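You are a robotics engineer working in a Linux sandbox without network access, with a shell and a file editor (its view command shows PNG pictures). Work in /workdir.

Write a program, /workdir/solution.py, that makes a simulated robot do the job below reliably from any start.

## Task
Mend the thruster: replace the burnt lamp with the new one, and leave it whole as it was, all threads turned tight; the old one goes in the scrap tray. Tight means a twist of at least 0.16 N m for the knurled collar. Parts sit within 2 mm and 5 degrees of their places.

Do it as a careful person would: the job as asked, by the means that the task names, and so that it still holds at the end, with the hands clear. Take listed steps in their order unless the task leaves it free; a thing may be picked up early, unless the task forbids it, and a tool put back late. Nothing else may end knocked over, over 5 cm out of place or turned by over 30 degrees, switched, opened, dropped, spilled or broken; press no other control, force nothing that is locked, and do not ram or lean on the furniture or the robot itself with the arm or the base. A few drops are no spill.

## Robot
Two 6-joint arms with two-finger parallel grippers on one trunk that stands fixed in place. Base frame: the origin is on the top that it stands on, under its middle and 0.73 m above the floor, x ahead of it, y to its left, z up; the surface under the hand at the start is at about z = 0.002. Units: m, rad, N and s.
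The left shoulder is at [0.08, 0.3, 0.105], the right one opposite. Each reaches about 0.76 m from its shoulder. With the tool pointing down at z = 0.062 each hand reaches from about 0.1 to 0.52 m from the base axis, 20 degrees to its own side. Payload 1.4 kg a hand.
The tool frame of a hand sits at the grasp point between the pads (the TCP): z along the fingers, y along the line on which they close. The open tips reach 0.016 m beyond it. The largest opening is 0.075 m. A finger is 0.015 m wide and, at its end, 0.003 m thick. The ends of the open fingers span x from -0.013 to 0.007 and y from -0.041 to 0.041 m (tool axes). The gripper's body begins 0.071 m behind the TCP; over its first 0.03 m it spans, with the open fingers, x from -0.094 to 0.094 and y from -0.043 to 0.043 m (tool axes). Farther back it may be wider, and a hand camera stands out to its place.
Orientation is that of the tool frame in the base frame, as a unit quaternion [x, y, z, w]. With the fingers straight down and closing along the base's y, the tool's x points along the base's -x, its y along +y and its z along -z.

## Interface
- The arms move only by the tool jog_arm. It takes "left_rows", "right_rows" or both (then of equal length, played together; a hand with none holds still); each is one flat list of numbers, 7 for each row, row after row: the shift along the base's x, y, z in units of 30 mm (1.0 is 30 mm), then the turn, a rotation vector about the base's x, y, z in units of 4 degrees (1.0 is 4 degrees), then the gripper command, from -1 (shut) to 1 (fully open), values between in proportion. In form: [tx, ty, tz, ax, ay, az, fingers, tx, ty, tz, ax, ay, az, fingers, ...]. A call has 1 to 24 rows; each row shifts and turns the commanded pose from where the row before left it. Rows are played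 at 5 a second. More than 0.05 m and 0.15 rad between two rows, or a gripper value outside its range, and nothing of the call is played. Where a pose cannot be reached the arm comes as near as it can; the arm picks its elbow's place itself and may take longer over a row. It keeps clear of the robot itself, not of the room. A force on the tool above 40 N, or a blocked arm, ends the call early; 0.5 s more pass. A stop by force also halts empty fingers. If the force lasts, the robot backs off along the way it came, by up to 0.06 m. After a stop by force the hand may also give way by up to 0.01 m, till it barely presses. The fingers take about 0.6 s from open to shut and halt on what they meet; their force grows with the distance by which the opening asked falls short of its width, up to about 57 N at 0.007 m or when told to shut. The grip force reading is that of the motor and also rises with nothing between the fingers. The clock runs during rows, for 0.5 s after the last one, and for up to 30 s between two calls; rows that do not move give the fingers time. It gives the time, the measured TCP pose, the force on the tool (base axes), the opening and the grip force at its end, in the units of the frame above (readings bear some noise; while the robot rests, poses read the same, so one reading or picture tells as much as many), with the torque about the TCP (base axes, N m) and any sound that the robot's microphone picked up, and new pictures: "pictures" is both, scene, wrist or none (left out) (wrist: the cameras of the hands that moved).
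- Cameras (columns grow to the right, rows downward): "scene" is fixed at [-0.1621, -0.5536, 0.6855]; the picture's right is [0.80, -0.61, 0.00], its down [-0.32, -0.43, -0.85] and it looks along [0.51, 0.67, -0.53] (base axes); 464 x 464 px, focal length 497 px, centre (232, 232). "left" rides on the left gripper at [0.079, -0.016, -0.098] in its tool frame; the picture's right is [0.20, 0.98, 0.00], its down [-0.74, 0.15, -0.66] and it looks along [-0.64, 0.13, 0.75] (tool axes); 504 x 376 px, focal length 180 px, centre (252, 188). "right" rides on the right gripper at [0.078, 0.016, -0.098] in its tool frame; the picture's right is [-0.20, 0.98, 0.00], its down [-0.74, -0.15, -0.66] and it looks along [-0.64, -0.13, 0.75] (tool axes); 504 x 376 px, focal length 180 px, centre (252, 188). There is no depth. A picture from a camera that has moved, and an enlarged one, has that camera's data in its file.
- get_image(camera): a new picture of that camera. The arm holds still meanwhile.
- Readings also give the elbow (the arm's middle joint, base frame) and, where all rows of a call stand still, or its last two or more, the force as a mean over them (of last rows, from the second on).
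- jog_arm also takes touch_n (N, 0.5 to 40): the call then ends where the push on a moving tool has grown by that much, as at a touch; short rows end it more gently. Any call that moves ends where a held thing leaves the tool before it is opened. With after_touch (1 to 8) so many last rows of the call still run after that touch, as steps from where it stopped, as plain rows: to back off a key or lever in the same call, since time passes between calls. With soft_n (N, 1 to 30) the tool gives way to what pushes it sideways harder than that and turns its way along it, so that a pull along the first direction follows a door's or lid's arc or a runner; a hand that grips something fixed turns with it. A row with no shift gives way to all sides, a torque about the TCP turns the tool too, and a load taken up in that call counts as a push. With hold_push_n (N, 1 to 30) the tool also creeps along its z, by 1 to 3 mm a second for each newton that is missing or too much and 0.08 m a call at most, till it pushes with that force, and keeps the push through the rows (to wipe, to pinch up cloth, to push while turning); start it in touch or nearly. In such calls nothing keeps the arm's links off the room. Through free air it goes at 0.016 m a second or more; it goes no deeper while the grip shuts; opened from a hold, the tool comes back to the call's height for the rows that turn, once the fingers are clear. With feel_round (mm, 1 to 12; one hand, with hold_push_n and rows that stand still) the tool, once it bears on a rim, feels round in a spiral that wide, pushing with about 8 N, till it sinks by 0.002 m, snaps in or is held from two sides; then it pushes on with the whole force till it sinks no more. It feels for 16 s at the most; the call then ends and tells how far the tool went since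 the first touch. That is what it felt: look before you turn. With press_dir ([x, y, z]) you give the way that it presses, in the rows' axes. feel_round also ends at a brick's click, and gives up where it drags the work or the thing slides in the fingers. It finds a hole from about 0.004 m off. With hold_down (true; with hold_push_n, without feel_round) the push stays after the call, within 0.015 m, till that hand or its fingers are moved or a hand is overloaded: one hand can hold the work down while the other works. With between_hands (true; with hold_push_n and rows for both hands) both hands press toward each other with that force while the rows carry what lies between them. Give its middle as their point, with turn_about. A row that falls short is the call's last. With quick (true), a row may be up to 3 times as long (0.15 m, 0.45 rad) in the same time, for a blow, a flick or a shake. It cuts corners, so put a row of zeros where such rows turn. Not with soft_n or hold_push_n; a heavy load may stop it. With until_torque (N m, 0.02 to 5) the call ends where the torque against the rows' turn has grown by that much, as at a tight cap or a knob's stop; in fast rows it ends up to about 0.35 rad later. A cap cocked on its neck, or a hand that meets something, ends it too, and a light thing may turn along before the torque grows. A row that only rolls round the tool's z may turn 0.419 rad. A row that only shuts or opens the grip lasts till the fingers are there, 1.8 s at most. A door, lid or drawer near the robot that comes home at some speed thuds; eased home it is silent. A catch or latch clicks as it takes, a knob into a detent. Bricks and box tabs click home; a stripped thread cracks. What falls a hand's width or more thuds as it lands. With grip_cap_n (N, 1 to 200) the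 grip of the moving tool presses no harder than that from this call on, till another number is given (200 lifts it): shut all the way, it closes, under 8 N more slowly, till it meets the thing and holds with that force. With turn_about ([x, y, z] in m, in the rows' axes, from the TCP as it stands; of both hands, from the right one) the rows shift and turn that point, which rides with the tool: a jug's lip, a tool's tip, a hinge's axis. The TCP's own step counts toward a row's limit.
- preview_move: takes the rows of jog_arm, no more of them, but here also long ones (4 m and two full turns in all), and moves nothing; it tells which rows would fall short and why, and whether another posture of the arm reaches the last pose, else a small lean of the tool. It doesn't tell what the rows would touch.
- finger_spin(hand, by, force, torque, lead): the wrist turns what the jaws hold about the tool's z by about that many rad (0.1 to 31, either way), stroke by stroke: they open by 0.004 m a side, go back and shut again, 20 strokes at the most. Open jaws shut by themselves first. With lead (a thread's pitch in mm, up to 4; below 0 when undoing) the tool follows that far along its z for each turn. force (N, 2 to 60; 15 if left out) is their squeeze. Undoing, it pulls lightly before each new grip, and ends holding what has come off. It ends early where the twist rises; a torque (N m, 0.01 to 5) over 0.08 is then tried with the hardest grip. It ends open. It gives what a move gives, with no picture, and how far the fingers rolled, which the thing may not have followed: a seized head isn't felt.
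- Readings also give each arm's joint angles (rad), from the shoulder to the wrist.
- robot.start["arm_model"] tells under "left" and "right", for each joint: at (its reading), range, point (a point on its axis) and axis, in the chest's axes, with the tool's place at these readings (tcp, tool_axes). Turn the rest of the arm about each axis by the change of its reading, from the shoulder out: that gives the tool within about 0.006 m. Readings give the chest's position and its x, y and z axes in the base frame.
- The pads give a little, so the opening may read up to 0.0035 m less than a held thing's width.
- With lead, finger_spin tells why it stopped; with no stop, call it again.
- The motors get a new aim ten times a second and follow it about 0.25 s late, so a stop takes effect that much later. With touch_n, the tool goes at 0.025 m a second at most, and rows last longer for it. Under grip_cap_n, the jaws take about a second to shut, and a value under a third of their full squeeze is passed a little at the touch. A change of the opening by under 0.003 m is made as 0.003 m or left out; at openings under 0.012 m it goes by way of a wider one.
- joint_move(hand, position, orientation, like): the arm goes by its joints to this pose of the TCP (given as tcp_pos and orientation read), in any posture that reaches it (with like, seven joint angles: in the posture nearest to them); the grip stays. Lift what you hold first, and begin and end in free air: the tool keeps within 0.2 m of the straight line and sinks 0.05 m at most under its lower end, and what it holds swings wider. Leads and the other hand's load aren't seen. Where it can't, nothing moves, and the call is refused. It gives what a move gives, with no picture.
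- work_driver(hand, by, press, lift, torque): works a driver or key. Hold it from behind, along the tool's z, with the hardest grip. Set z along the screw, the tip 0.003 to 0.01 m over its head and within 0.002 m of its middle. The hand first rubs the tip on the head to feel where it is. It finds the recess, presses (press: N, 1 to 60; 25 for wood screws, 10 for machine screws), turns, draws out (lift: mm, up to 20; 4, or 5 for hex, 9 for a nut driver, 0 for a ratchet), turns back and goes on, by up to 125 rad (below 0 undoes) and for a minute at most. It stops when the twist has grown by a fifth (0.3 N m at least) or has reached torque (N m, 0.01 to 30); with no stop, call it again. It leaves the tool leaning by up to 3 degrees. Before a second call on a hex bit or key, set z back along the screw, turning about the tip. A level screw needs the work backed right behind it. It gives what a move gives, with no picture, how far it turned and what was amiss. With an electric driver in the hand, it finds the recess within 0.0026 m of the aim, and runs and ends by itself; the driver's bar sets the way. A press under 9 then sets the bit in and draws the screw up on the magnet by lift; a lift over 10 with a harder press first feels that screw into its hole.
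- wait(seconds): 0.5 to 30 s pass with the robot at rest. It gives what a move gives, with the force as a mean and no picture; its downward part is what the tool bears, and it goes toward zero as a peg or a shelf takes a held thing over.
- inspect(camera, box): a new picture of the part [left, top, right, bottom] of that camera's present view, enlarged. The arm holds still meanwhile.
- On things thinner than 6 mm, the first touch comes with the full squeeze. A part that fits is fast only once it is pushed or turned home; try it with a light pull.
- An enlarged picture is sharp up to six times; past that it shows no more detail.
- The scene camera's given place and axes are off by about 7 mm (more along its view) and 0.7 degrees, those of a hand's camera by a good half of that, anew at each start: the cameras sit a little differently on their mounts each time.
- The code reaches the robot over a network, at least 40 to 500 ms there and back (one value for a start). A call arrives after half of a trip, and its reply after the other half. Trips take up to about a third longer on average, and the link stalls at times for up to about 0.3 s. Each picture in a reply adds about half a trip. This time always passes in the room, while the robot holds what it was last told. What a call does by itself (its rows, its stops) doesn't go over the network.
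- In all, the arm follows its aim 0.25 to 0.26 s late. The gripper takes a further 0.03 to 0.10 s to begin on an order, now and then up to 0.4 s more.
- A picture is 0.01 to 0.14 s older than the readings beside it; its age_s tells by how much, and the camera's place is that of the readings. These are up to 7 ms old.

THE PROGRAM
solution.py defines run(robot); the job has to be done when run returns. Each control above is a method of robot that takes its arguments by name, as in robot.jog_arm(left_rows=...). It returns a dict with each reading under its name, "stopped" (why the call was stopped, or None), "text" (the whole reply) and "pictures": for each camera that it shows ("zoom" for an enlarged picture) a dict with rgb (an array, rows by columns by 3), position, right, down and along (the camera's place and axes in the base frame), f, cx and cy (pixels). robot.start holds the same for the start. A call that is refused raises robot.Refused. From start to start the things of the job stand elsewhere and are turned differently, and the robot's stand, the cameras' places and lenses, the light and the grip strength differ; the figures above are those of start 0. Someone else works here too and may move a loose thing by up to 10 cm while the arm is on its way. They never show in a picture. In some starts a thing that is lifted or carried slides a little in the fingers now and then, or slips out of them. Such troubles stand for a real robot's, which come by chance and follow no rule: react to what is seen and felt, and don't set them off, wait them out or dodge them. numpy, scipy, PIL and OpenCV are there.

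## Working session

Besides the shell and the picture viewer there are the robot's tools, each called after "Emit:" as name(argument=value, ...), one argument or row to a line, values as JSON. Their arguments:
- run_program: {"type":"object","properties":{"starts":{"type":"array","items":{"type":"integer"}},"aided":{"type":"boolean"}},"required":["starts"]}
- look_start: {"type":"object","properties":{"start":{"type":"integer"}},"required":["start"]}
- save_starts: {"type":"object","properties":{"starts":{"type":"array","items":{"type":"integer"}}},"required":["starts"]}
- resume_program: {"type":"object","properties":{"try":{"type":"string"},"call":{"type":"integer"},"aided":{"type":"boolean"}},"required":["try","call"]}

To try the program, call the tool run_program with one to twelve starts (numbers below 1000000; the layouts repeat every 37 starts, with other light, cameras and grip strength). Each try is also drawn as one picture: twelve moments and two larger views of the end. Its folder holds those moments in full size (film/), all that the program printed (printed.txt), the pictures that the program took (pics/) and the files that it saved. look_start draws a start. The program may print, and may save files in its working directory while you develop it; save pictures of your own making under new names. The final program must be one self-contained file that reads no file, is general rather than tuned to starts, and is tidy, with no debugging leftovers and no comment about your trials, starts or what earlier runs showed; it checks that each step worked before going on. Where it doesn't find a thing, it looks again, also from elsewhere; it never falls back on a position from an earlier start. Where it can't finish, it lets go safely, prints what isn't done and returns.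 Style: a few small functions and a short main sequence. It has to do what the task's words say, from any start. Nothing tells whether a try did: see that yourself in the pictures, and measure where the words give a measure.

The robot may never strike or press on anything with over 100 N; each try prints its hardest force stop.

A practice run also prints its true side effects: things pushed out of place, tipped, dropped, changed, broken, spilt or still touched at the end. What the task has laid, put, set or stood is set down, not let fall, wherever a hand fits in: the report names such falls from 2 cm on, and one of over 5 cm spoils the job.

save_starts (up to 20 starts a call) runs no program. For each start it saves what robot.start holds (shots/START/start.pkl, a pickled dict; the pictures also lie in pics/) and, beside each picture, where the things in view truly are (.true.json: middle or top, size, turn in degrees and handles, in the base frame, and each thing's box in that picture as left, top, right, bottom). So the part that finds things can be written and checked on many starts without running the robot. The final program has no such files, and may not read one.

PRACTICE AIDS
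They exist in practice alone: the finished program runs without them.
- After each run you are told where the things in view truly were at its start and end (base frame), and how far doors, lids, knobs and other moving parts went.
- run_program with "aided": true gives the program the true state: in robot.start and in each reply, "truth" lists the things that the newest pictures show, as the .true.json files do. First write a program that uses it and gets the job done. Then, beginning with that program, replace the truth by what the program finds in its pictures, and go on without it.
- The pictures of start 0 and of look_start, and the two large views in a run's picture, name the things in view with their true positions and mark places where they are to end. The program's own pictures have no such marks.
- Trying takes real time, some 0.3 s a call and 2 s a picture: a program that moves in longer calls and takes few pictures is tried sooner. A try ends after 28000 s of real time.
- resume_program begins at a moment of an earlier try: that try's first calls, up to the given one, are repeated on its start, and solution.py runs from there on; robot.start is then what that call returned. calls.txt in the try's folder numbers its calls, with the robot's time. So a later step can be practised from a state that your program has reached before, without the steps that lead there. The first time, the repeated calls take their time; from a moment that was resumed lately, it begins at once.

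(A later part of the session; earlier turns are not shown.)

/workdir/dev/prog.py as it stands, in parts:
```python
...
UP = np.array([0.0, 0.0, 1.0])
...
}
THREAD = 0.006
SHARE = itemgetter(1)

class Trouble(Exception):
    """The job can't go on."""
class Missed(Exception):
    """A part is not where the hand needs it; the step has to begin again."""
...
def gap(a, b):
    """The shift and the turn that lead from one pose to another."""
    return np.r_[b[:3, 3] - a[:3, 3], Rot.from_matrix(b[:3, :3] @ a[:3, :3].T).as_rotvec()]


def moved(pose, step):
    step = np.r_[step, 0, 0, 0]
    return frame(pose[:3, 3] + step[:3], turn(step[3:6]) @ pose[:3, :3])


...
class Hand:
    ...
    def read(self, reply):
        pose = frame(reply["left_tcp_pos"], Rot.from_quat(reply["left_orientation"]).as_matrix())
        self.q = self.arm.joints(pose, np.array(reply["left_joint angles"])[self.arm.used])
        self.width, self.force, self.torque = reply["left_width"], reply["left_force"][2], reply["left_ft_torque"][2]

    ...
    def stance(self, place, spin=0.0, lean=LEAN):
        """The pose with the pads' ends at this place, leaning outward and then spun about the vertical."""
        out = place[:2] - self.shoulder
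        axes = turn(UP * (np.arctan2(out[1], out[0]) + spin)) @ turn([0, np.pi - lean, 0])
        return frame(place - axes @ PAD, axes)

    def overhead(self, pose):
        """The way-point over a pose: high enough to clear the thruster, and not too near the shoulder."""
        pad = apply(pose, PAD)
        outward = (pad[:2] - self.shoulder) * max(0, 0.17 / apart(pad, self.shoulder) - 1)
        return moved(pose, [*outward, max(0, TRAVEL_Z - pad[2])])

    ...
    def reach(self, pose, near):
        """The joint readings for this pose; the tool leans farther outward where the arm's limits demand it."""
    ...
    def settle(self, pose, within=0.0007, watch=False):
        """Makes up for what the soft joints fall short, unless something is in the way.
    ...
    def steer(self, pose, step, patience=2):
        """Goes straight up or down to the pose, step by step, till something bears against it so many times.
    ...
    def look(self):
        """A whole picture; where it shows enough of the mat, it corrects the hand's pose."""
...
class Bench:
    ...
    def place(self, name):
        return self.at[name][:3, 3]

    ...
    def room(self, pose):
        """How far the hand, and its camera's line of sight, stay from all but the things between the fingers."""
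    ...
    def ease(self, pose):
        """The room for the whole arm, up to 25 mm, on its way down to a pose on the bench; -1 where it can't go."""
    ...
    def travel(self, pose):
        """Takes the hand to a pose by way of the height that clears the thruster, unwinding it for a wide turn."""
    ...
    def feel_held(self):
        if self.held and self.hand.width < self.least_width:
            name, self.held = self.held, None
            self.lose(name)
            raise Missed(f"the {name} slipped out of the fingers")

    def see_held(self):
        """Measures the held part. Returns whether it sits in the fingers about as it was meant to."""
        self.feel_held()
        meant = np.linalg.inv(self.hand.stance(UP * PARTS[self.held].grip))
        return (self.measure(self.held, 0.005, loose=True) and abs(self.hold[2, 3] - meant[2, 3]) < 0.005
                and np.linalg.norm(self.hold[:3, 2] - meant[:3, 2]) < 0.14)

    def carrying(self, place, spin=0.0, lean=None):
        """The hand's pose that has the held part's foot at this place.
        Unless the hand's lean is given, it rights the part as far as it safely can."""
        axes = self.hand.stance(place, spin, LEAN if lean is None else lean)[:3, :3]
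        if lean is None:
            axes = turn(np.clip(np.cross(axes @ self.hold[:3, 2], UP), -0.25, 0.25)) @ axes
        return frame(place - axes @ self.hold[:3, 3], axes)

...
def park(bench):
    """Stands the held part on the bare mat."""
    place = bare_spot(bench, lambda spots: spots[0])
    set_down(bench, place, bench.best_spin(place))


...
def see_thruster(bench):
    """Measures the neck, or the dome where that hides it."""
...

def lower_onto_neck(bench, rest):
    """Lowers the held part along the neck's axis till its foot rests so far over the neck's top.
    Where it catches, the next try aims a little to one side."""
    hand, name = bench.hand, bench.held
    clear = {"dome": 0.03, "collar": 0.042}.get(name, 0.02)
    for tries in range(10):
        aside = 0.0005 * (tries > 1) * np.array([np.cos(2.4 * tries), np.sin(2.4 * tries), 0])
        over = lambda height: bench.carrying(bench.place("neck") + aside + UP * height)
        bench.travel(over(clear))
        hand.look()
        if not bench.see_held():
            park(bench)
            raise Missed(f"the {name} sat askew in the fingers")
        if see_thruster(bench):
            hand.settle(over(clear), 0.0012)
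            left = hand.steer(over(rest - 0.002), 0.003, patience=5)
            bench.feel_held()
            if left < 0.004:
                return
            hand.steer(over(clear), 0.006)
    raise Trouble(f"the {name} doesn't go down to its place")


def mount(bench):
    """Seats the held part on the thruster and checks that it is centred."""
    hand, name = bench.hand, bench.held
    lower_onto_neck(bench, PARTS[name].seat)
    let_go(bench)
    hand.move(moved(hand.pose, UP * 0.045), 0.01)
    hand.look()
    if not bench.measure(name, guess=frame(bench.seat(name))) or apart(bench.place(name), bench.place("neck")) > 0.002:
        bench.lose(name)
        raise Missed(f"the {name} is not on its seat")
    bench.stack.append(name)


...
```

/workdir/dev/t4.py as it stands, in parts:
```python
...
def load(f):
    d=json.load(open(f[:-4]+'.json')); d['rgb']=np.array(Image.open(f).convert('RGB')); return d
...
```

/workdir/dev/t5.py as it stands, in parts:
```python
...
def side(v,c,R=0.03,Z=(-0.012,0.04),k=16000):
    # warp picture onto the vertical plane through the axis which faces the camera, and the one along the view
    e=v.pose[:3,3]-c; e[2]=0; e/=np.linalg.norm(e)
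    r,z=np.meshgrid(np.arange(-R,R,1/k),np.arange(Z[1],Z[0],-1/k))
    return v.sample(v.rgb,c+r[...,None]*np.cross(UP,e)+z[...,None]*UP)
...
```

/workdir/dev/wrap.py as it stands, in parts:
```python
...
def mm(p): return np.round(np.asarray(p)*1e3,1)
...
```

```bash
cd /workdir; cat dev/exp_ins.py; cat dev/wrap.py; cat dev/stub.py; cat dev/tr.py
```

```text
import wrap, prog as P, numpy as np
from prog import UP
def exp(b,N=10):
    h=b.hand; P.pick_up(b,'new lamp'); r=np.random.default_rng(1); rest=-.0103
    over=lambda z,a=0: b.carrying(b.place('neck')+a+UP*z)
    offs=[]; look0=h.look
    def look():
        v=look0(); offs.append(wrap.mm((h.pose@b.hold)[:3,3]-b.place('neck'))); return v
    h.look=look
    for k in range(N):
        b.travel(over(.05,np.r_[r.normal(size=2)*.03,0])); b.travel(over(.02,np.r_[r.normal(size=2)*.003,0])); h.look(); b.see_held(); b.measure('neck',0.008)
        n0=wrap.S.n; offs.clear()
        h.steer(over(.005),.003); h.settle(over(.003),.0005,True)
        wrap.S.trace=None; left=h.steer(over(rest),.003,patience=5)
        if left>.004: h.look()
        wrap.out('RESULT',wrap.mm(left),wrap.S.n-n0,*offs)
        h.steer(over(.02),.005)
"""dev-only: runs prog with logging"""
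import sys, pickle, time, copy, functools, numpy as np
sys.path.insert(0,'/workdir/dev')
import prog as P
np.set_printoptions(precision=1,suppress=True,linewidth=250)
F=None; LOG=[]; LOOKS=[]; S=type('S',(),dict(n=0,truth=None,bench=None,last=None,states={},trace=None))
def out(*a): print(f'[{S.n}]',*a,file=F,flush=True)
def mm(p): return np.round(np.asarray(p)*1e3,1)
def truth(*names):
    return ' '.join(f"{t['name']}{t['centre']}y{t['yaw']:.0f}t{t['tilt']}" for t in S.truth or [] if 'centre' in t and any(n in t['name'] for n in names))
def tname(n): return {'new lamp':'lamp','neck':'body'}.get(n,n)
class Spy:
    def __init__(s,robot): s.robot=robot; s.start=robot.start; s.Refused=robot.Refused; S.truth=robot.start.get('truth')
    def __getattr__(s,name):
        def call(**kw):
            r=getattr(s.robot,name)(**kw); S.n+=1; S.last=r
            if r.get('truth'): S.truth=r['truth']
            S.elbow=max(getattr(S,'elbow',0),r.get('left_elbow',[0,0])[1])
            ex=[l for l in r['text'].split('\n') if l and not l.startswith(('t:','left_','right_','chest','left joints allow','right joints allow','head pan','truth')) and 'times; it has' not in l and not l.startswith(('hardest press','stops so far')) and l!='taken']
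            if ex or r['stopped']: out(f'  !! {name}:',r['stopped'] or '',*ex, 'w',r['left_width'])
            if S.trace is not None and name=='jog_arm': S.trace.append(r)
            return r
        return call
def hook(owner,name):
    def deco(f):
        orig=getattr(owner,name); setattr(owner,name,lambda *a,**k:f(orig,*a,**k))
    return deco
@hook(P,'fit_part')
def _(o,view,profile,guesses,reach,others,loose):
    T,sc=o(view,profile,guesses,reach,others,loose); b=S.bench; guess=guesses[0]
    LOG.append(dict(n=S.n,name=S.name,view=view,guess=guess,guesses=guesses,reach=reach,others=others,loose=loose,T=T,sc=sc,held=b.held,tool=b.hand.pose,width=b.hand.width,truth=S.truth))
    extra=''
    if b.held==S.name: H=np.linalg.inv(b.hand.pose)@T; extra=f'hold{mm(H[:3,3])}{np.degrees(np.arcsin(H[:2,2]))}'
    out(f'   fit {S.name} {mm(T[:3,3])}',f'd{mm(T[:3,3]-guess[:3,3])}' if len(guesses)==1 else f'x{len(guesses)}',f'tilt{np.degrees(P.tilt(T)):.0f}@{np.degrees(np.arctan2(T[1,2],T[0,2])):.0f}' if loose else '',f'sc{sc:.2f}',extra); return T,sc
@hook(P,'green_end_down')
def _(o,view,pose):
    r=o(view,pose)
    if r is not pose: out('   !! flipped')
    return r
@hook(P,'set_down')
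def _(o,b,place,spin,lean=None):
    out('   set_down',mm(place),round(np.degrees(spin)),lean and round(np.degrees(lean))); return o(b,place,spin,lean)
@hook(P,'grasp_across')
def _(o,b,name):
    g=o(b,name); out('   grasp across',mm(g[:3,3]),'z',g[:3,2].round(2),'ease',mm(b.ease(g)),truth(tname(name))); return g
@hook(P.Bench,'measure')
def _(o,b,name,*a,**k): S.name=name; return o(b,name,*a,**k)
@hook(P.Hand,'look')
def _(o,h):
    before=h.pose; v=o(h); d=P.gap(before,h.pose); LOOKS.append(dict(n=S.n,view=v,truth=S.truth,q=h.q,bias=h.bias,origin=h.origin))
    if not v.sure or np.abs(d[:3]).max()>0.004: out('   look',v.sure,mm(d[:3]),np.degrees(d[3:]),'bias',np.degrees(h.bias))
    return v
@hook(P.Hand,'find_eye')
def _(o,h): e=o(h); out('   eye',None if e is None else mm(e-P.CAMERA_AT)); return e
@hook(P,'tray_in')
def _(o,v): e=o(v); out('   tray',None if e is None else mm(e)); return e
@hook(P.Bench,'best_spin')
def _(o,b,p):
    s=o(b,p)
    if p[2]<0.05: out('   spin',round(np.degrees(s)),'at',mm(p),'ease',mm(b.ease(b.hand.stance(p+P.UP*.005,s))))
    return s
@hook(P.Hand,'steer')
def _(o,h,pose,*a,**k):
    S.trace=[]; left=o(h,pose,*a,**k); tr,S.trace=S.trace,None; t=[]
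    for r in tr[-12:]:
        e=mm(h.arm.pose(h.arm.joints(P.frame(r['left_tcp_pos'],P.Rot.from_quat(r['left_orientation']).as_matrix()),h.q)+h.bias)[:3,3]-pose[:3,3]); t.append(f"({e[0]},{e[1]},{e[2]}|{r['left_force'][2]:.0f})")
    out('   steer',len(tr),'left',mm(left),*t); return left
@hook(P.Hand,'settle')
def _(o,h,pose,*a,**k):
    S.trace=[]; first=mm(h.pose[:3,3]-pose[:3,3]); o(h,pose,*a,**k); tr,S.trace=S.trace,None; t=[]
    if len(tr)<5: return
    for r in tr:
        e=mm(h.arm.pose(h.arm.joints(P.frame(r['left_tcp_pos'],P.Rot.from_quat(r['left_orientation']).as_matrix()),h.q)+h.bias)[:3,3]-pose[:3,3]); t.append(f"({e[0]},{e[1]},{e[2]}|{r['left_force'][2]:.0f})")
    out('   settle',len(tr),first,*t,np.degrees(P.gap(h.pose,pose)[3:]))
@hook(P,'nip_up')
def _(o,b,span,idle):
    S.trace=[]; ok=o(b,span,idle); tr,S.trace=S.trace,None
    out('   nip',ok,'idle',round(idle,2),*[r['left_ft_torque'][2] for r in tr],truth('collar','body')); return ok
for fn in('shut_on','let_go'):
    @hook(P,fn)
    def _(o,b,*a,fn=fn,**k):
        name=b.held or a[0]; T=b.hand.torque; o(b,*a,**k); out(f'  {fn} {name} w{b.hand.width} T{T}',truth(tname(name),*(['body'] if name=='collar' else [])))
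def state(b):
    return dict(n=S.n,bench={k:copy.deepcopy(v) for k,v in b.__dict__.items() if k!='hand'},hand={k:copy.deepcopy(v) for k,v in b.hand.__dict__.items() if k!='robot'})
def topple(b,name,times=1,twist=0):
    """dev only: lays a part on its side (or upside down) and forgets it"""
    h=b.hand; part=P.PARTS[name]; out('TOPPLE',name,times)
    for k in range(times):
        T=b.at[name]; axis=T[:3,2]; mid=b.place(name)+axis*min(part.profile[:,1].max()/2,.012); mid[2]=max(mid[2],.014)
        gs=[h.stance(mid,s,l)@P.frame([.012*max(-l,0),0,.005]) for s in np.radians(range(-120,121,10)) for l in np.radians([-40,40])]
        ups=np.array([h.stance(mid,0,l)[2,:3] for l in np.radians([-40,40])])
        g=max((g for g in gs if abs(axis@g[:3,1])<.1),key=lambda g:200*min(b.ease(g),.008)-min(ups@g[:3,:3].T@axis))
        out('   dev grasp ease',mm(b.ease(g)))
        P.close_in(b,name,g); P.shut_on(b,name); P.lift(b)
        lean=max(np.radians([-40,40]),key=lambda l:P.tilt(h.stance(mid,0,l)@b.hold))
        if name in('dome','collar') and k==0: lean*=1.2 if name=='collar' else 1.05
        sp=b.free_spots(); sp=sp[::len(sp)//40+1]
        last=k==times-1
        lay=lambda p,s:b.carrying(P.resting(part,p,(h.stance(p,s,lean)@b.hold)[:3,:3])[:3,3],s,lean)
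        spins=np.radians([twist] if last and twist is not None and lean>0 else [-90,90])
        p,s=max(((p,s) for p in sp for s in spins),key=lambda x:10*min(b.ease(lay(*x)),.01)+(0 if last else min(b.ease(h.stance(x[0]+P.UP*.008,x[1],-np.clip(lean,-.69,.69))),.01)))
        P.hover(b,p); P.set_down(b,p,s,lean)
        if name not in b.at: b.search(name)
    out('TOPPLED',truth(tname(name))); b.lose(name)
def run(robot,resume=None,stop=None,then=None,before={}):
    """resume=(run folder, step number)"""
    global F
    F=open('trace.txt','w'); spy=Spy(robot); t0=time.time(); steps=list(P.STEPS); first=0; LOG.clear(); LOOKS.clear(); S.n=0; S.states={}; S.elbow=0
    def staged(i,st):
        def go(b,*a):
            S.bench=b; S.states[i]=state(b); out(f'STEP {i}',st[0],f'real {time.time()-t0:.0f}s',truth('body'))
            if i in before: before[i](b); S.states[i+10]=state(b); out(f'STEP {i+10}')
            return st[1](b,*a)
        return (st[0],go,*st[2:])
    Bench,Hand=P.Bench,P.Hand
    if resume:
        first=resume[1]%10; d=pickle.load(open(f'/workdir/runs/{resume[0]}/states.pkl','rb'))[resume[1]]; S.n=d['n']
        h=Hand.__new__(Hand); h.__dict__.update(d['hand']); h.robot=spy; h.arm.used=np.array([1,1,0,1,1,1,1],bool); h.read(robot.start)
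        b=Bench(h); b.__dict__.update(d['bench']); P.Hand=lambda r:h; P.Bench=lambda h:b; S.bench=b
    P.STEPS=[staged(i,s) for i,s in enumerate(steps)][first:stop]
    try:
        if then: then(S.bench)
        else: P.run(spy)
        out('END',f'real {time.time()-t0:.0f}s','elbow',S.elbow,'corner',mm(S.bench.corners()),truth('body','lamp','cage','dome','collar','tray'))
    finally:
        P.STEPS=steps; P.Bench,P.Hand=Bench,Hand
        pickle.dump(S.states,open('states.pkl','wb')); pickle.dump(LOG,open('fits.pkl','wb')); pickle.dump(LOOKS,open('looks.pkl','wb'))
import sys; sys.path.insert(0,'/workdir/dev')
import wrap
def run(robot): wrap.run(robot)
"""short digest of traces: tr.py prefix [starts]"""
import sys,glob,re
for d in sorted(glob.glob(f'/workdir/runs/{sys.argv[1]}*')):
    if len(sys.argv)>2 and d.split('start')[-1] not in sys.argv[2:]: continue
    print('==',d.split('/')[-1]); low={}; last=None
    for l in open(d+'/trace.txt'):
        l=l.rstrip()
        m=re.search(r'fit (.+?) \[.*sc(\S+)',l)
        h=re.search(r'hold\[(.*?)\]',l)
        if 'shut_on' in l: last=None
        if h and float(m[2])>=0.4:
            z=float(h[1].split()[2]); plan={'collar':19.9,'dome':24.7,'cage':20.8}.get(m[1],27.1)
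            if abs(z-(plan if last is None else last))>(3 if last is None else 1.5): print('   slid?',last,l[:140])
            last=z
        if m:
            sc=float(m[2])
            if sc>=0.4: low[m[1]]=min(low.get(m[1],1),sc)
            elif sc>0.33 or 'hold' in l: print(l[:130])
        elif 'END' in l or 'nip True' in l: print(re.sub('thruster |knurled |scrap |vane ','',re.sub(r'idle (\S+) .*((\s\S+){9} thruster body)',r'idle \1 ..\2',l))[:330])
        elif '!!' in l or 'look False' in l: print(l[:200])
        elif ' steer ' in l and float(l.split()[4])>3.5 and '|-' not in l[-8:]: print(l[:30],l[-75:])
    print('   lowest',low); print('   '+open(d+'/printed.txt').read()[-600:])
```

```bash
cd /workdir; python3 - <<'E'
import re
s=open('dev/prog.py').read()
old=s[s.index('def lower_onto_neck'):s.index('def mount(bench)')]
new='''def lower_onto_neck(bench, rest):
    """Lowers the held part along the neck's axis till its foot rests so far over the neck's top.
    Where it catches, the next try aims a little to one side."""
    hand, name = bench.hand, bench.held
    clear, near = APPROACH[name]
    for tries in range(12):
        aside = 0.0001 * tries * np.array([np.cos(2.4 * tries), np.sin(2.4 * tries), 0])
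        over = lambda height: bench.carrying(bench.place("neck") + aside + UP * height)
        bench.travel(over(clear))
        hand.look()
        if not bench.see_held():
            park(bench)
            raise Missed(f"the {name} sat askew in the fingers")
        if see_thruster(bench):
            hand.settle(over(clear), 0.0012)
            hand.steer(over(near + 0.002), 0.003)
            hand.settle(over(near), 0.0005, watch=True)
            left = hand.steer(over(rest - 0.002), 0.003, patience=5)
            bench.feel_held()
            if left < 0.004:
                return
            hand.steer(over(clear), 0.006)
    raise Trouble(f"the {name} doesn't go down to its place")


'''
s=s.replace(old,new)
s=s.replace('''THREAD = 0.006
''','''# The heights over the neck at which a part's foot is still well clear, and only just clear, of a close fit.
APPROACH = {"new lamp": (0.02, 0.003), "cage": (0.02, 0.013), "dome": (0.03, 0.018), "collar": (0.042, 0.008)}
THREAD = 0.006
''')
open('dev/prog.py','w').write(s)
E
grep -n "STEP 5" -A40 runs/032_start30/trace.txt | cut -c1-330; cat runs/032_start30/printed.txt | tail -20
```

```text
113:[298] STEP 5 put the new lamp in real 398s thruster body[0.336, 0.162, 0.058]y-42t0
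114-[298]    spin -90 at [159.5 244.9   2. ] ease 8.9
115-[304]    fit new lamp [159.4 243.8   2.2] d[-0.1 -1.2  0.2] tilt0@-7 sc0.78 
116-[305]   !! jog_arm:  left hand out of reach, approached as far as the arm can: row 1 (row 1: the arm would meet the robot's body; short by 0.007 m and 0.0 rad) w 0.038
117-[307]    fit new lamp [159.3 243.7   2.1] d[-0.1 -0.  -0.1] tilt0@-4 sc0.76 
118-[308]   !! jog_arm:  left hand out of reach, approached as far as the arm can: row 1 (row 1: the arm would meet the robot's body; short by 0.009 m and 0.0 rad) w 0.038
119-[310]    fit new lamp [159.5 243.9   2.3] d[0.1 0.2 0.2] tilt0@-80 sc0.75 
120-[311]   !! jog_arm:  left hand out of reach, approached as far as the arm can: row 1 (row 1: the arm would meet the robot's body; short by 0.031 m and 0.017 rad) w 0.038
121-[312]   !! jog_arm:  left hand out of reach, approached as far as the arm can: row 1 (row 1: the arm would meet the robot's body; short by 0.032 m and 0.017 rad) w 0.038
122-[313]   !! jog_arm:  left hand out of reach, approached as far as the arm can: row 1 (row 1: the arm would meet the robot's body; short by 0.032 m and 0.017 rad) w 0.038
123-[314]   !! jog_arm:  left hand out of reach, approached as far as the arm can: row 1 (row 1: the arm would meet the robot's body; short by 0.032 m and 0.017 rad) w 0.038
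124-[315]   !! jog_arm:  left hand out of reach, approached as far as the arm can: row 1 (row 1: the arm would meet the robot's body; short by 0.032 m and 0.017 rad) w 0.038
125-[316]   !! jog_arm:  left hand out of reach, approached as far as the arm can: row 1 (row 1: the arm would meet the robot's body; short by 0.032 m and 0.017 rad) w 0.038
126-[317]   !! jog_arm:  left hand out of reach, approached as far as the arm can: row 1 (row 1: the arm would meet the robot's body; short by 0.032 m and 0.017 rad) w 0.038
127-[318]   !! jog_arm:  left hand out of reach, approached as far as the arm can: row 1 (row 1: the arm would meet the robot's body; short by 0.033 m and 0.017 rad) w 0.038
128-[318]    settle 8 [ 1.2  2.  40.1] (2.3,1.4,40.3|1) (2.3,1.4,40.3|0) (2.3,1.4,40.3|1) (2.2,1.4,40.2|0) (2.2,1.4,40.2|0) (2.2,1.4,40.2|0) (2.2,1.4,40.2|0) (2.2,1.4,40.2|-0) [1.1 0.1 0. ]
129-[325]    look True [-3.2 -4.9  0.3] [0.1 0.  0.2] bias [ 0.5 -0.7 -0.2 -2.  -1.8 -1.3]
130-[326]    fit new lamp [228.1  83.4   2. ] d[ 4.1 11.4  0. ]  sc0.11 
131-[326]    fit new lamp [240.   94.8  16. ] x26 tilt94@-111 sc0.17 
132-[330]    fit new lamp [173.9 141.4   6.5] d[-14.1  -2.6   0. ]  sc0.19 
133-[330]    fit new lamp [182.4 146.4  21.8] x26 tilt89@176 sc0.24 
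134-[331]    fit new lamp [219.9  82.    2. ] d[7.9 4.  0. ]  sc0.13 
135-[331]    fit new lamp [230.3  90.4  10. ] x26 tilt97@-124 sc0.19 
136-[335]    fit new lamp [209.5  89.3   6.5] d[7.5 9.3 0. ]  sc0.11 
137-[335]    fit new lamp [195.2  68.1  37.2] x26 tilt92@84 sc0.16 
138-[336]    fit new lamp [170.3 149.1   2. ] d[-3.7 -0.9  0. ]  sc0.26 
139-[336]    fit new lamp [170.7 148.9  17.5] x26 tilt180@56 sc0.35 
140-[337]    fit new lamp [249.4  83.4   2. ] d[ -6.6 -14.6   0. ]  sc0.24 
141-[337]    fit new lamp [238.7  84.4  13.4] x26 tilt111@-11 sc0.37 
142-[346]    look True [ 0.9 -4.4 -0.1] [1.  0.1 0.3] bias [ 1.7  0.8 -1.1 -1.2 -1.   0. ]
143-[347]    fit new lamp [159.6 244.9   2. ] d[-0.4  2.9  0. ]  sc0.78 
144-[347]    spin 90 at [159.6 244.9   2. ] ease 9.0
145-[352]    fit new lamp [159.7 244.8   2.3] d[ 0.1 -0.1  0.3] tilt0@42 sc0.73 
146-[353]   !! jog_arm:  left hand out of reach, approached as far as the arm can: row 1 (row 1: the arm would meet the robot's body; short by 0.006 m and 0.0 rad) w 0.038
147-[355]    fit new lamp [159.8 244.8   2.4] d[0.  0.  0.1] tilt0@-30 sc0.77 
148-[356]   !! jog_arm:  left hand out of reach, approached as far as the arm can: row 1 (row 1: the arm would meet the robot's body; short by 0.008 m and 0.0 rad) w 0.038
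149-[358]    fit new lamp [159.7 244.8   2.4] d[-0.   0.  -0.1] tilt0@24 sc0.75 
150-[359]   !! jog_arm:  left hand out of reach, approached as far as the arm can: row 1 (row 1: the arm would meet the robot's body; short by 0.03 m and 0.017 rad) w 0.038
151-[360]   !! jog_arm:  left hand out of reach, approached as far as the arm can: row 1 (row 1: the arm would meet the robot's body; short by 0.03 m and 0.017 rad) w 0.038
152-[361]   !! jog_arm:  left hand out of reach, approached as far as the arm can: row 1 (row 1: the arm would meet the robot's body; short by 0.03 m and 0.017 rad) w 0.038
153-[362]   !! jog_arm:  left hand out of reach, approached as far as the arm can: row 1 (row 1: the arm would meet the robot's body; short by 0.03 m and 0.017 rad) w 0.038
  File "solution.py", line 3, in run
    def run(robot): wrap.run(robot)
                    ~~~~~~~~^^^^^^^
  File "/workdir/dev/wrap.py", line 123, in run
    else: P.run(spy)
          ~~~~~^^^^^
  File "/workdir/dev/prog.py", line 1075, in run
    withdraw(bench)
    ~~~~~~~~^^^^^^^
  File "/workdir/dev/prog.py", line 1051, in withdraw
    hand.move(moved(hand.pose, UP * max(0, 0.21 - hand.pose[2, 3])), 0.012)
    ~~~~~~~~~^^^^^^^^^^^^^^^^^^^^^^^^^^^^^^^^^^^^^^^^^^^^^^^^^^^^^^^^^^^^^^
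  File "/workdir/dev/prog.py", line 482, in move
    through = self.follow([moved(start, step * (i + 1) / n) for i in range(n)], rest=1)
  File "/workdir/dev/prog.py", line 465, in follow
    last, aim = self.arm.pose(aim), self.reach(pose, aim)
                                    ~~~~~~~~~~^^^^^^^^^^^
  File "/workdir/dev/prog.py", line 459, in reach
    raise Trouble("a place is out of reach")
prog.Trouble: a place is out of reach
```

```bash
cd /workdir; ls runs/032_start30 runs/032_start30/film; ls shots | head -50; cat dev/t25.py
```

```text
runs/032_start30:
calls.txt
film
film.png
fits.pkl
looks.pkl
pics
printed.txt
solution.py
states.pkl
trace.txt

runs/032_start30/film:
00_0s.png
01_52s.png
02_101s.png
03_165s.png
04_259s.png
05_403s.png
06_553s.png
07_727s.png
08_905s.png
09_1121s.png
10_1386s.png
11_1650s.png
0
1
10
11
12
13
14
15
16
17
18
19
2
20
21
22
23
24
25
26
27
28
29
3
30
31
32
33
34
35
36
4
5
6
7
8
9
import sys,pickle,numpy as np
sys.path.insert(0,'/workdir/dev')
import prog as P
np.set_printoptions(precision=3,suppress=True,linewidth=200)
d=pickle.load(open('runs/030_start6/states.pkl','rb'))[6]
h=P.Hand.__new__(P.Hand); h.__dict__.update(d['hand']); b=P.Bench(h); b.__dict__.update(d['bench'])
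for p,s,l in [((.272,.13,.03),80,-40),((.26,.12,.014),80,-40),((.26,.12,.014),-80,-40),((.3,.15,.007),0,15),((.3,.15,.007),60,15),((.3,.15,.007),-60,15),((.3,.15,.007),100,15),((.3,.15,.007),-100,15)]:
    T=h.stance(np.array(p),*np.radians([s,l])); m=h.arm.motors(h.reach(T,h.arm.home)); print(p,s,l,m[3],m[4],P.apart(m[4],b.place('neck')).round(3),round(b.room(T),3),round(b.ease(T),3))
```

```bash
cd /workdir; python3 - <<'E'
import json,glob,pickle,numpy as np
for s in range(37):
    th={}
    for f in glob.glob(f'shots/{s}/pics/*.true.json'):
        d=json.load(open(f))
        for t in (d if isinstance(d,list) else d.get('things',d)):
            if isinstance(t,dict) and 'centre' in t: th[t['name']]=t['centre']
    st=pickle.load(open(f'shots/{s}/start.pkl','rb'))
    sh=(np.array(st['arm_model']['left']['point'][0])+st['chest position'])[:2]
    o=[]
    for n,c in th.items():
        if any(k in n for k in('lamp','tray','body')): 
            v=np.array(c[:2])-sh; o.append(f"{n[:12]} r{np.hypot(*v):.3f}@{np.degrees(np.arctan2(v[1],v[0])):.0f}")
    print(s,sh.round(3),*sorted(o))
E
```

```text
0 [0.06 0.3 ] lamp r0.423@-49 scrap tray r0.241@-4 thruster bod r0.366@-37
1 [0.06 0.3 ] lamp r0.465@-19 thruster bod r0.367@-1
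2 [0.06 0.3 ] lamp r0.346@-44 scrap tray r0.241@-4 thruster bod r0.369@-17
3 [0.06 0.3 ] lamp r0.280@-30 scrap tray r0.242@8 thruster bod r0.385@-18
4 [0.06 0.3 ] lamp r0.398@-53 scrap tray r0.241@-4 thruster bod r0.355@-38
5 [0.06 0.3 ] lamp r0.216@-8 thruster bod r0.384@-25
6 [0.06 0.3 ] lamp r0.292@-33 scrap tray r0.240@-4 thruster bod r0.395@-28
7 [0.06 0.3 ] lamp r0.453@-46 scrap tray r0.241@-4 thruster bod r0.362@-26
8 [0.06 0.3 ] lamp r0.434@-7 scrap tray r0.242@8 thruster bod r0.279@-30
9 [0.06 0.3 ] lamp r0.318@-61 scrap tray r0.319@-18 thruster bod r0.234@-38
10 [0.06 0.3 ] lamp r0.411@-36 scrap tray r0.254@19 thruster bod r0.362@-7
11 [0.06 0.3 ] lamp r0.346@-58 scrap tray r0.407@-22 thruster bod r0.309@-38
12 [0.06 0.3 ] lamp r0.333@-39 scrap tray r0.390@-50 thruster bod r0.262@-25
13 [0.06 0.3 ] lamp r0.280@-29 scrap tray r0.242@8 thruster bod r0.383@-19
14 [0.06 0.3 ] lamp r0.406@-46 scrap tray r0.241@-4 thruster bod r0.332@-35
15 [0.06 0.3 ] lamp r0.274@-56 scrap tray r0.240@-4 thruster bod r0.357@-39
16 [0.06 0.3 ] lamp r0.312@-50 scrap tray r0.405@-43 thruster bod r0.339@-12
17 [0.06 0.3 ] lamp r0.326@1 scrap tray r0.163@31 thruster bod r0.208@-40
18 [0.06 0.3 ] lamp r0.279@-44 scrap tray r0.234@-26 thruster bod r0.404@-21
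19 [0.06 0.3 ] lamp r0.429@-45 scrap tray r0.335@-39 thruster bod r0.314@-12
20 [0.06 0.3 ] lamp r0.481@-50 scrap tray r0.241@-4 thruster bod r0.399@-33
21 [0.06 0.3 ] lamp r0.289@-43 scrap tray r0.241@-4 thruster bod r0.395@-21
22 [0.06 0.3 ] lamp r0.387@-56 scrap tray r0.241@-4 thruster bod r0.332@-31
23 [0.06 0.3 ] lamp r0.445@-37 scrap tray r0.241@-4 thruster bod r0.335@-29
24 [0.06 0.3 ] lamp r0.363@-19 scrap tray r0.254@19 thruster bod r0.274@-22
25 [0.06 0.3 ] lamp r0.441@-51 scrap tray r0.241@-4 thruster bod r0.392@-26
26 [0.06 0.3 ] lamp r0.304@-50 scrap tray r0.241@-4 thruster bod r0.382@-32
27 [0.06 0.3 ] lamp r0.483@-30 scrap tray r0.240@-4 thruster bod r0.359@-30
28 [0.06 0.3 ] lamp r0.313@-54 scrap tray r0.241@-4 thruster bod r0.384@-39
29 [0.06 0.3 ] lamp r0.321@-19 scrap tray r0.191@-5 thruster bod r0.293@-44
30 [0.06 0.3 ] lamp r0.104@-31 scrap tray r0.228@-52 thruster bod r0.311@-26
31 [0.06 0.3 ] lamp r0.336@-13 scrap tray r0.241@-4 thruster bod r0.351@-31
32 [0.06 0.3 ] lamp r0.387@-10 scrap tray r0.191@-5 thruster bod r0.289@-41
33 [0.06 0.3 ] lamp r0.213@-67 scrap tray r0.163@31 thruster bod r0.268@-34
34 [0.06 0.3 ] lamp r0.196@-27 scrap tray r0.193@10 thruster bod r0.292@-23
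35 [0.06 0.3 ] lamp r0.470@-44 scrap tray r0.241@-4 thruster bod r0.378@-34
36 [0.06 0.3 ] lamp r0.314@-40 scrap tray r0.242@8 thruster bod r0.387@-9
```

View /workdir/runs/032_start30/film/07_727s.png

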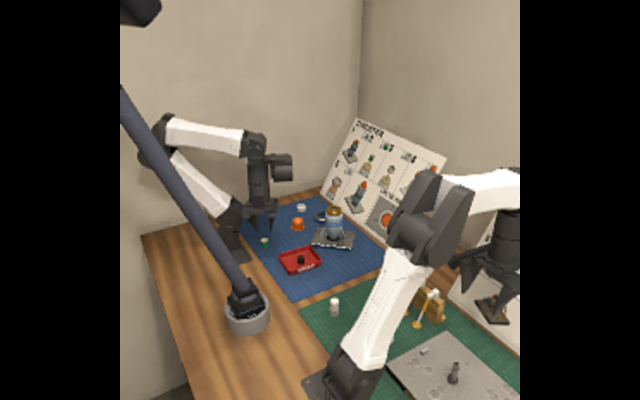

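```bash
cd /workdir; cat > dev/exp_prev.py <<'E'
import wrap, prog as P, numpy as np
from prog import UP
def rows(h,poses):
    out=[]; aim=h.q
    for pose in poses:
        last,aim=h.arm.pose(aim),h.reach(pose,aim); s=P.gap(last,h.arm.pose(aim))
        out+=[*s[:3]/.03,*np.degrees(s[3:])/4,0.0]
    return [float(x) for x in out]
def exp(b):
    h=b.hand; p=b.place('new lamp')+UP*.0115; R=h.robot.robot; first=True
    for lean in (30,15,0,-15,-30):
        line=[]
        for spin in range(-120,121,30):
            T=h.stance(p,*np.radians([spin,lean]))
            try: r=R.preview_move(left_rows=rows(h,[h.overhead(T),P.moved(T,UP*.04),T]))
            except Exception as e: line.append(f'{spin}:E {e}'); continue
            if first: wrap.out(r.keys(),r['text']); first=False
            wrap.out(lean,spin,'ease',wrap.mm(b.ease(T)),'room',wrap.mm(b.room(T)),r['text'][:400].replace('\n',' | '))
E
cat > solution.py <<'E'
import sys; sys.path.insert(0,'/workdir/dev')
import wrap, exp_prev
def run(robot): wrap.run(robot,resume=('032_start30',5),then=exp_prev.exp)
E
```

```text
(no output)
```

Emit:
resume_program(
  try="032_start30",
  call=298,
  aided=true,
)

```text
start 30: the program ran to its end; ended at 533 s after 39 calls; force stops 0; side effects: none; picture: runs/036_start30/film.png
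truly, at the start (base frame, m): thruster body middle [0.339, 0.162, 0.058], turned -45.0 degrees; lamp middle [0.149, 0.247, 0.012], turned -7.0 degrees; thruster dome middle [0.339, 0.162, 0.132], turned -45.0 degrees; knurled collar middle [0.339, 0.162, 0.114], turned -45.0 degrees; scrap top [0.199, 0.12, 0.006], turned -3.0 degrees; landing leg middle [0.341, -0.213, 0.044], turned 180.0 degrees; landing leg middle [0.341, -0.169, 0.044], turned -180.0 degrees; leaflet middle [0.549, 0.23, 0.133], turned -90.0 degrees; leaflet middle [0.544, -0.392, 0.133], turned -90.0 degrees; moon base middle [0.27, -0.362, 0.037], turned -90.0 degrees; landing leg middle [0.341, -0.125, 0.044], turned -180.0 degrees; scrap tray middle [0.199, 0.12, 0.013], turned -3.0 degrees; white fuel tank middle [0.18, -0.087, 0.024], turned -90.0 degrees
truly, at the end (base frame, m): thruster body middle [0.336, 0.162, 0.058], turned -42.0 degrees; lamp middle [0.149, 0.247, 0.012], turned -7.0 degrees; thruster dome middle [0.279, 0.283, 0.02], turned -23.0 degrees; knurled collar middle [0.37, 0.283, 0.01], turned 30.0 degrees; burnt lamp middle [0.201, 0.117, 0.016], turned -66.0 degrees; scrap top [0.199, 0.12, 0.006], turned -3.0 degrees; scrap tray middle [0.199, 0.12, 0.013], turned -3.0 degrees; landing leg middle [0.341, -0.213, 0.044], turned 180.0 degrees; landing leg middle [0.341, -0.169, 0.044], turned -180.0 degrees; leaflet middle [0.544, -0.392, 0.133], turned -90.0 degrees; moon base middle [0.27, -0.362, 0.037], turned -90.0 degrees; landing leg middle [0.341, -0.125, 0.044], turned -180.0 degrees; white fuel tank middle [0.18, -0.087, 0.024], turned -90.0 degrees; leaflet middle [0.549, 0.23, 0.133], turned -90.0 degrees
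```

```bash
cd /workdir; cut -c1-420 runs/036_start30/trace.txt
```

```text
[298] dict_keys(['stopped', 'text', 'left hand would fall short', 'truth', 'pictures']) left hand would fall short: row 2, 3 (row 2: the arm would meet the robot's body; short by 0.02 m and 0.017 rad; no clear posture reaches the last pose from here; it does with the tool turned by [-0.035, 0.454, -0.244] rad about the base axes)
[298] 30 -60 ease -6.2 room -6.2 left hand would fall short: row 2, 3 (row 2: the arm would meet the robot's body; short by 0.02 m and 0.017 rad; no clear posture reaches the last pose from here; it does with the tool turned by [-0.035, 0.454, -0.244] rad about the base axes)
[298] 30 -30 ease -47.0 room -47.0 left hand would fall short: row 2, 3 (row 2: the arm would meet the robot's body; short by 0.055 m and 0.0 rad; no clear posture reaches the last pose from here; it does with the tool turned by [0.122, 0.471, -0.192] rad about the base axes)
[298] 30 0 ease -59.8 room -59.8 left hand would fall short: row 2, 3 (row 2: the arm would meet the robot's body; short by 0.07 m and 0.0 rad; no clear posture reaches the last pose from here)
[298] 30 30 ease -52.7 room -47.0 left hand would fall short: row 2, 3 (row 2: the arm would meet the robot's body; short by 0.008 m and 0.0 rad; no clear posture reaches the last pose from here; it does with the tool turned by [-0.035, 0.524, 0.017] rad about the base axes)
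[298] 30 60 ease -23.3 room -6.2 left hand would fall short: row 2, 3 (row 2: the arm would meet the robot's body; short by 0.011 m and 0.017 rad; no clear posture reaches the last pose from here; it does with the tool turned by [0.035, 0.244, 0.105] rad about the base axes)
[298] 15 -120 ease -1000.0 room -6.2 left hand would fall short: row 2, 3 (row 2: joint 4, 6 at its end (1 is at the shoulder); short by 0.11 m and 0.367 rad; no clear posture reaches the last pose from here; it does with the tool turned by [0.209, 0.14, -0.07] rad about the base axes)
[298] 15 -90 ease 8.9 room 8.9 left hand would fall short: row 3 (row 3: the arm would meet the robot's body; short by 0.026 m and 0.0 rad; no clear posture reaches the last pose from here; it does with the tool turned by [0.105, 0.227, -0.07] rad about the base axes)
[298] 15 -60 ease -6.3 room -6.3 left hand would fall short: row 2, 3 (row 2: the arm would meet the robot's body; short by 0.007 m and 0.0 rad; no clear posture reaches the last pose from here; it does with the tool turned by [-0.017, 0.262, -0.052] rad about the base axes)
[298] 15 -30 ease -46.0 room -46.0 left hand would fall short: row 2, 3 (row 2: the arm would meet the robot's body; short by 0.034 m and 0.0 rad; no clear posture reaches the last pose from here; it does with the tool turned by [-0.279, 0.419, -0.122] rad about the base axes)
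[298] 15 0 ease -59.5 room -59.5 left hand would fall short: row 2, 3 (row 2: the arm would meet the robot's body; short by 0.041 m and 0.0 rad; no clear posture reaches the last pose from here; it does with the tool turned by [0.489, 0.175, 0.087] rad about the base axes)
[298] 15 30 ease -46.0 room -46.0 left hand would fall short: row 3 (row 3: the arm would meet the robot's body; short by 0.013 m and 0.0 rad; no clear posture reaches the last pose from here; it does with the tool turned by [-0.017, 0.262, 0.017] rad about the base axes)
[298] 15 60 ease -6.3 room -6.3 left hand would fall short: row 2, 3 (row 2: the arm would meet the robot's body; short by 0.004 m and 0.0 rad; no clear posture reaches the last pose from here; it does with the tool turned by [-0.14, 0.227, 0.017] rad about the base axes)
[298] 15 90 ease 8.9 room 8.9 left hand would fall short: row 3 (row 3: the arm would meet the robot's body; short by 0.026 m and 0.0 rad; no clear posture reaches the last pose from here; it does with the tool turned by [-0.087, 0.244, 0.052] rad about the base axes)
[298] 15 120 ease -1000.0 room -6.2 left hand would fall short: row 1, 2, 3 (row 1: joint 4, 6 at its end (1 is at the shoulder); short by 0.005 m and 0.105 rad; no clear posture reaches the last pose from here; it does with the tool turned by [-0.017, 0.244, 0.087] rad about the base axes)
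[298] 0 -120 ease -13.3 room -5.5 left hand would fall short: row 2, 3 (row 2: the arm would meet the robot's body; short by 0.018 m and 0.035 rad; no clear posture reaches the last pose from here; it does with the tool turned by [0.436, 0.279, 0.0] rad about the base axes)
[298] 0 -90 ease 8.9 room 8.9 left hand would fall short: row 3 (row 3: the arm would meet the robot's body; short by 0.014 m and 0.0 rad; no clear posture reaches the last pose from here; it does with the tool turned by [0.122, 0.227, 0.0] rad about the base axes)
[298] 0 -60 ease -5.5 room -5.5 every row is in reach
[298] 0 -30 ease -47.2 room -47.2 left hand would fall short: row 2, 3 (row 2: the arm would meet the robot's body; short by 0.014 m and 0.017 rad; no clear posture reaches the last pose from here; it does with the tool turned by [-0.279, 0.436, 0.017] rad about the base axes)
[298] 0 0 ease -40.1 room -40.1 left hand would fall short: row 2, 3 (row 2: the arm would meet the robot's body; short by 0.014 m and 0.017 rad; no clear posture reaches the last pose from here; it does with the tool turned by [0.244, 0.471, 0.017] rad about the base axes)
[298] 0 30 ease -47.2 room -47.2 every row is in reach
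[298] 0 60 ease -5.5 room -5.5 every row is in reach
[298] 0 90 ease 8.9 room 8.9 left hand would fall short: row 3 (row 3: the arm would meet the robot's body; short by 0.025 m and 0.0 rad; no clear posture reaches the last pose from here; it does with the tool turned by [-0.227, 0.122, 0.017] rad about the base axes)
[298] 0 120 ease -5.5 room -5.5 left hand would fall short: row 2, 3 (row 2: the arm would meet the robot's body; short by 0.018 m and 0.035 rad; no clear posture reaches the last pose from here; it does with the tool turned by [-0.384, 0.349, 0.035] rad about the base axes)
[298] -15 -120 ease -28.8 room -6.3 left hand would fall short: row 2, 3 (row 2: the arm would meet the robot's body; short by 0.025 m and 0.052 rad; no clear posture reaches the last pose from here; it does with the tool turned by [0.419, 0.262, 0.157] rad about the base axes)
[298] -15 -90 ease 8.9 room 8.9 left hand would fall short: row 3 (row 3: the arm would meet the robot's body; short by 0.005 m and 0.0 rad; no clear posture reaches the last pose from here; it does with the tool turned by [0.122, 0.227, 0.07] rad about the base axes)
[298] -15 -60 ease -6.2 room -6.2 every row is in reach
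[298] -15 -30 ease -27.4 room -27.4 left hand would fall short: row 3 (row 3: the arm would meet the robot's body; short by 0.024 m and 0.0 rad; no clear posture reaches the last pose from here; it does with the tool turned by [-0.14, 0.209, 0.07] rad about the base axes)
[298] -15 0 ease -19.7 room -14.4 left hand would fall short: row 3 (row 3: the arm would meet the robot's body; short by 0.017 m and 0.0 rad; no clear posture reaches the last pose from here; it does with the tool turned by [-0.07, 0.244, 0.052] rad about the base axes)
[298] -15 30 ease -27.4 room -27.4 every row is in reach
[298] -15 60 ease -6.2 room -6.2 every row is in reach
[298] -15 90 ease 8.9 room 8.9 every row is in reach
[298] -15 120 ease -6.3 room -6.3 left hand would fall short: row 2, 3 (row 2: the arm would meet the robot's body; short by 0.031 m and 0.07 rad; no clear posture reaches the last pose from here; it does with the tool turned by [-0.017, 0.262, -0.07] rad about the base axes)
[298] -30 -90 ease 8.9 room 8.9 left hand would fall short: row 3 (row 3: the arm would meet the robot's body; short by 0.018 m and 0.0 rad; no clear posture reaches the last pose from here; it does with the tool turned by [0.105, 0.192, 0.14] rad about the base axes)
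[298] -30 -60 ease -21.3 room -21.3 every row is in reach
[298] -30 -30 ease -3.9 room -3.9 every row is in reach
[298] -30 0 ease -54.2 room 10.7 every row is in reach
[298] -30 30 ease -16.6 room -16.6 every row is in reach
[298] -30 60 ease -20.7 room -20.7 every row is in reach
[298] -30 90 ease 8.9 room 8.9 every row is in reach
[298] END real 13s elbow 0 corner [[ 72. -58.]
 [496. 478.]] thruster body[0.336, 0.162, 0.058]y-42t0 lamp[0.149, 0.247, 0.012]y-7t0 thruster dome[0.279, 0.283, 0.02]y-23t0 knurled collar[0.37, 0.283, 0.01]y30t0 burnt lamp[0.201, 0.117, 0.016]y-66t0 scrap tray[0.199, 0.12, 0.013]y-3t0
```

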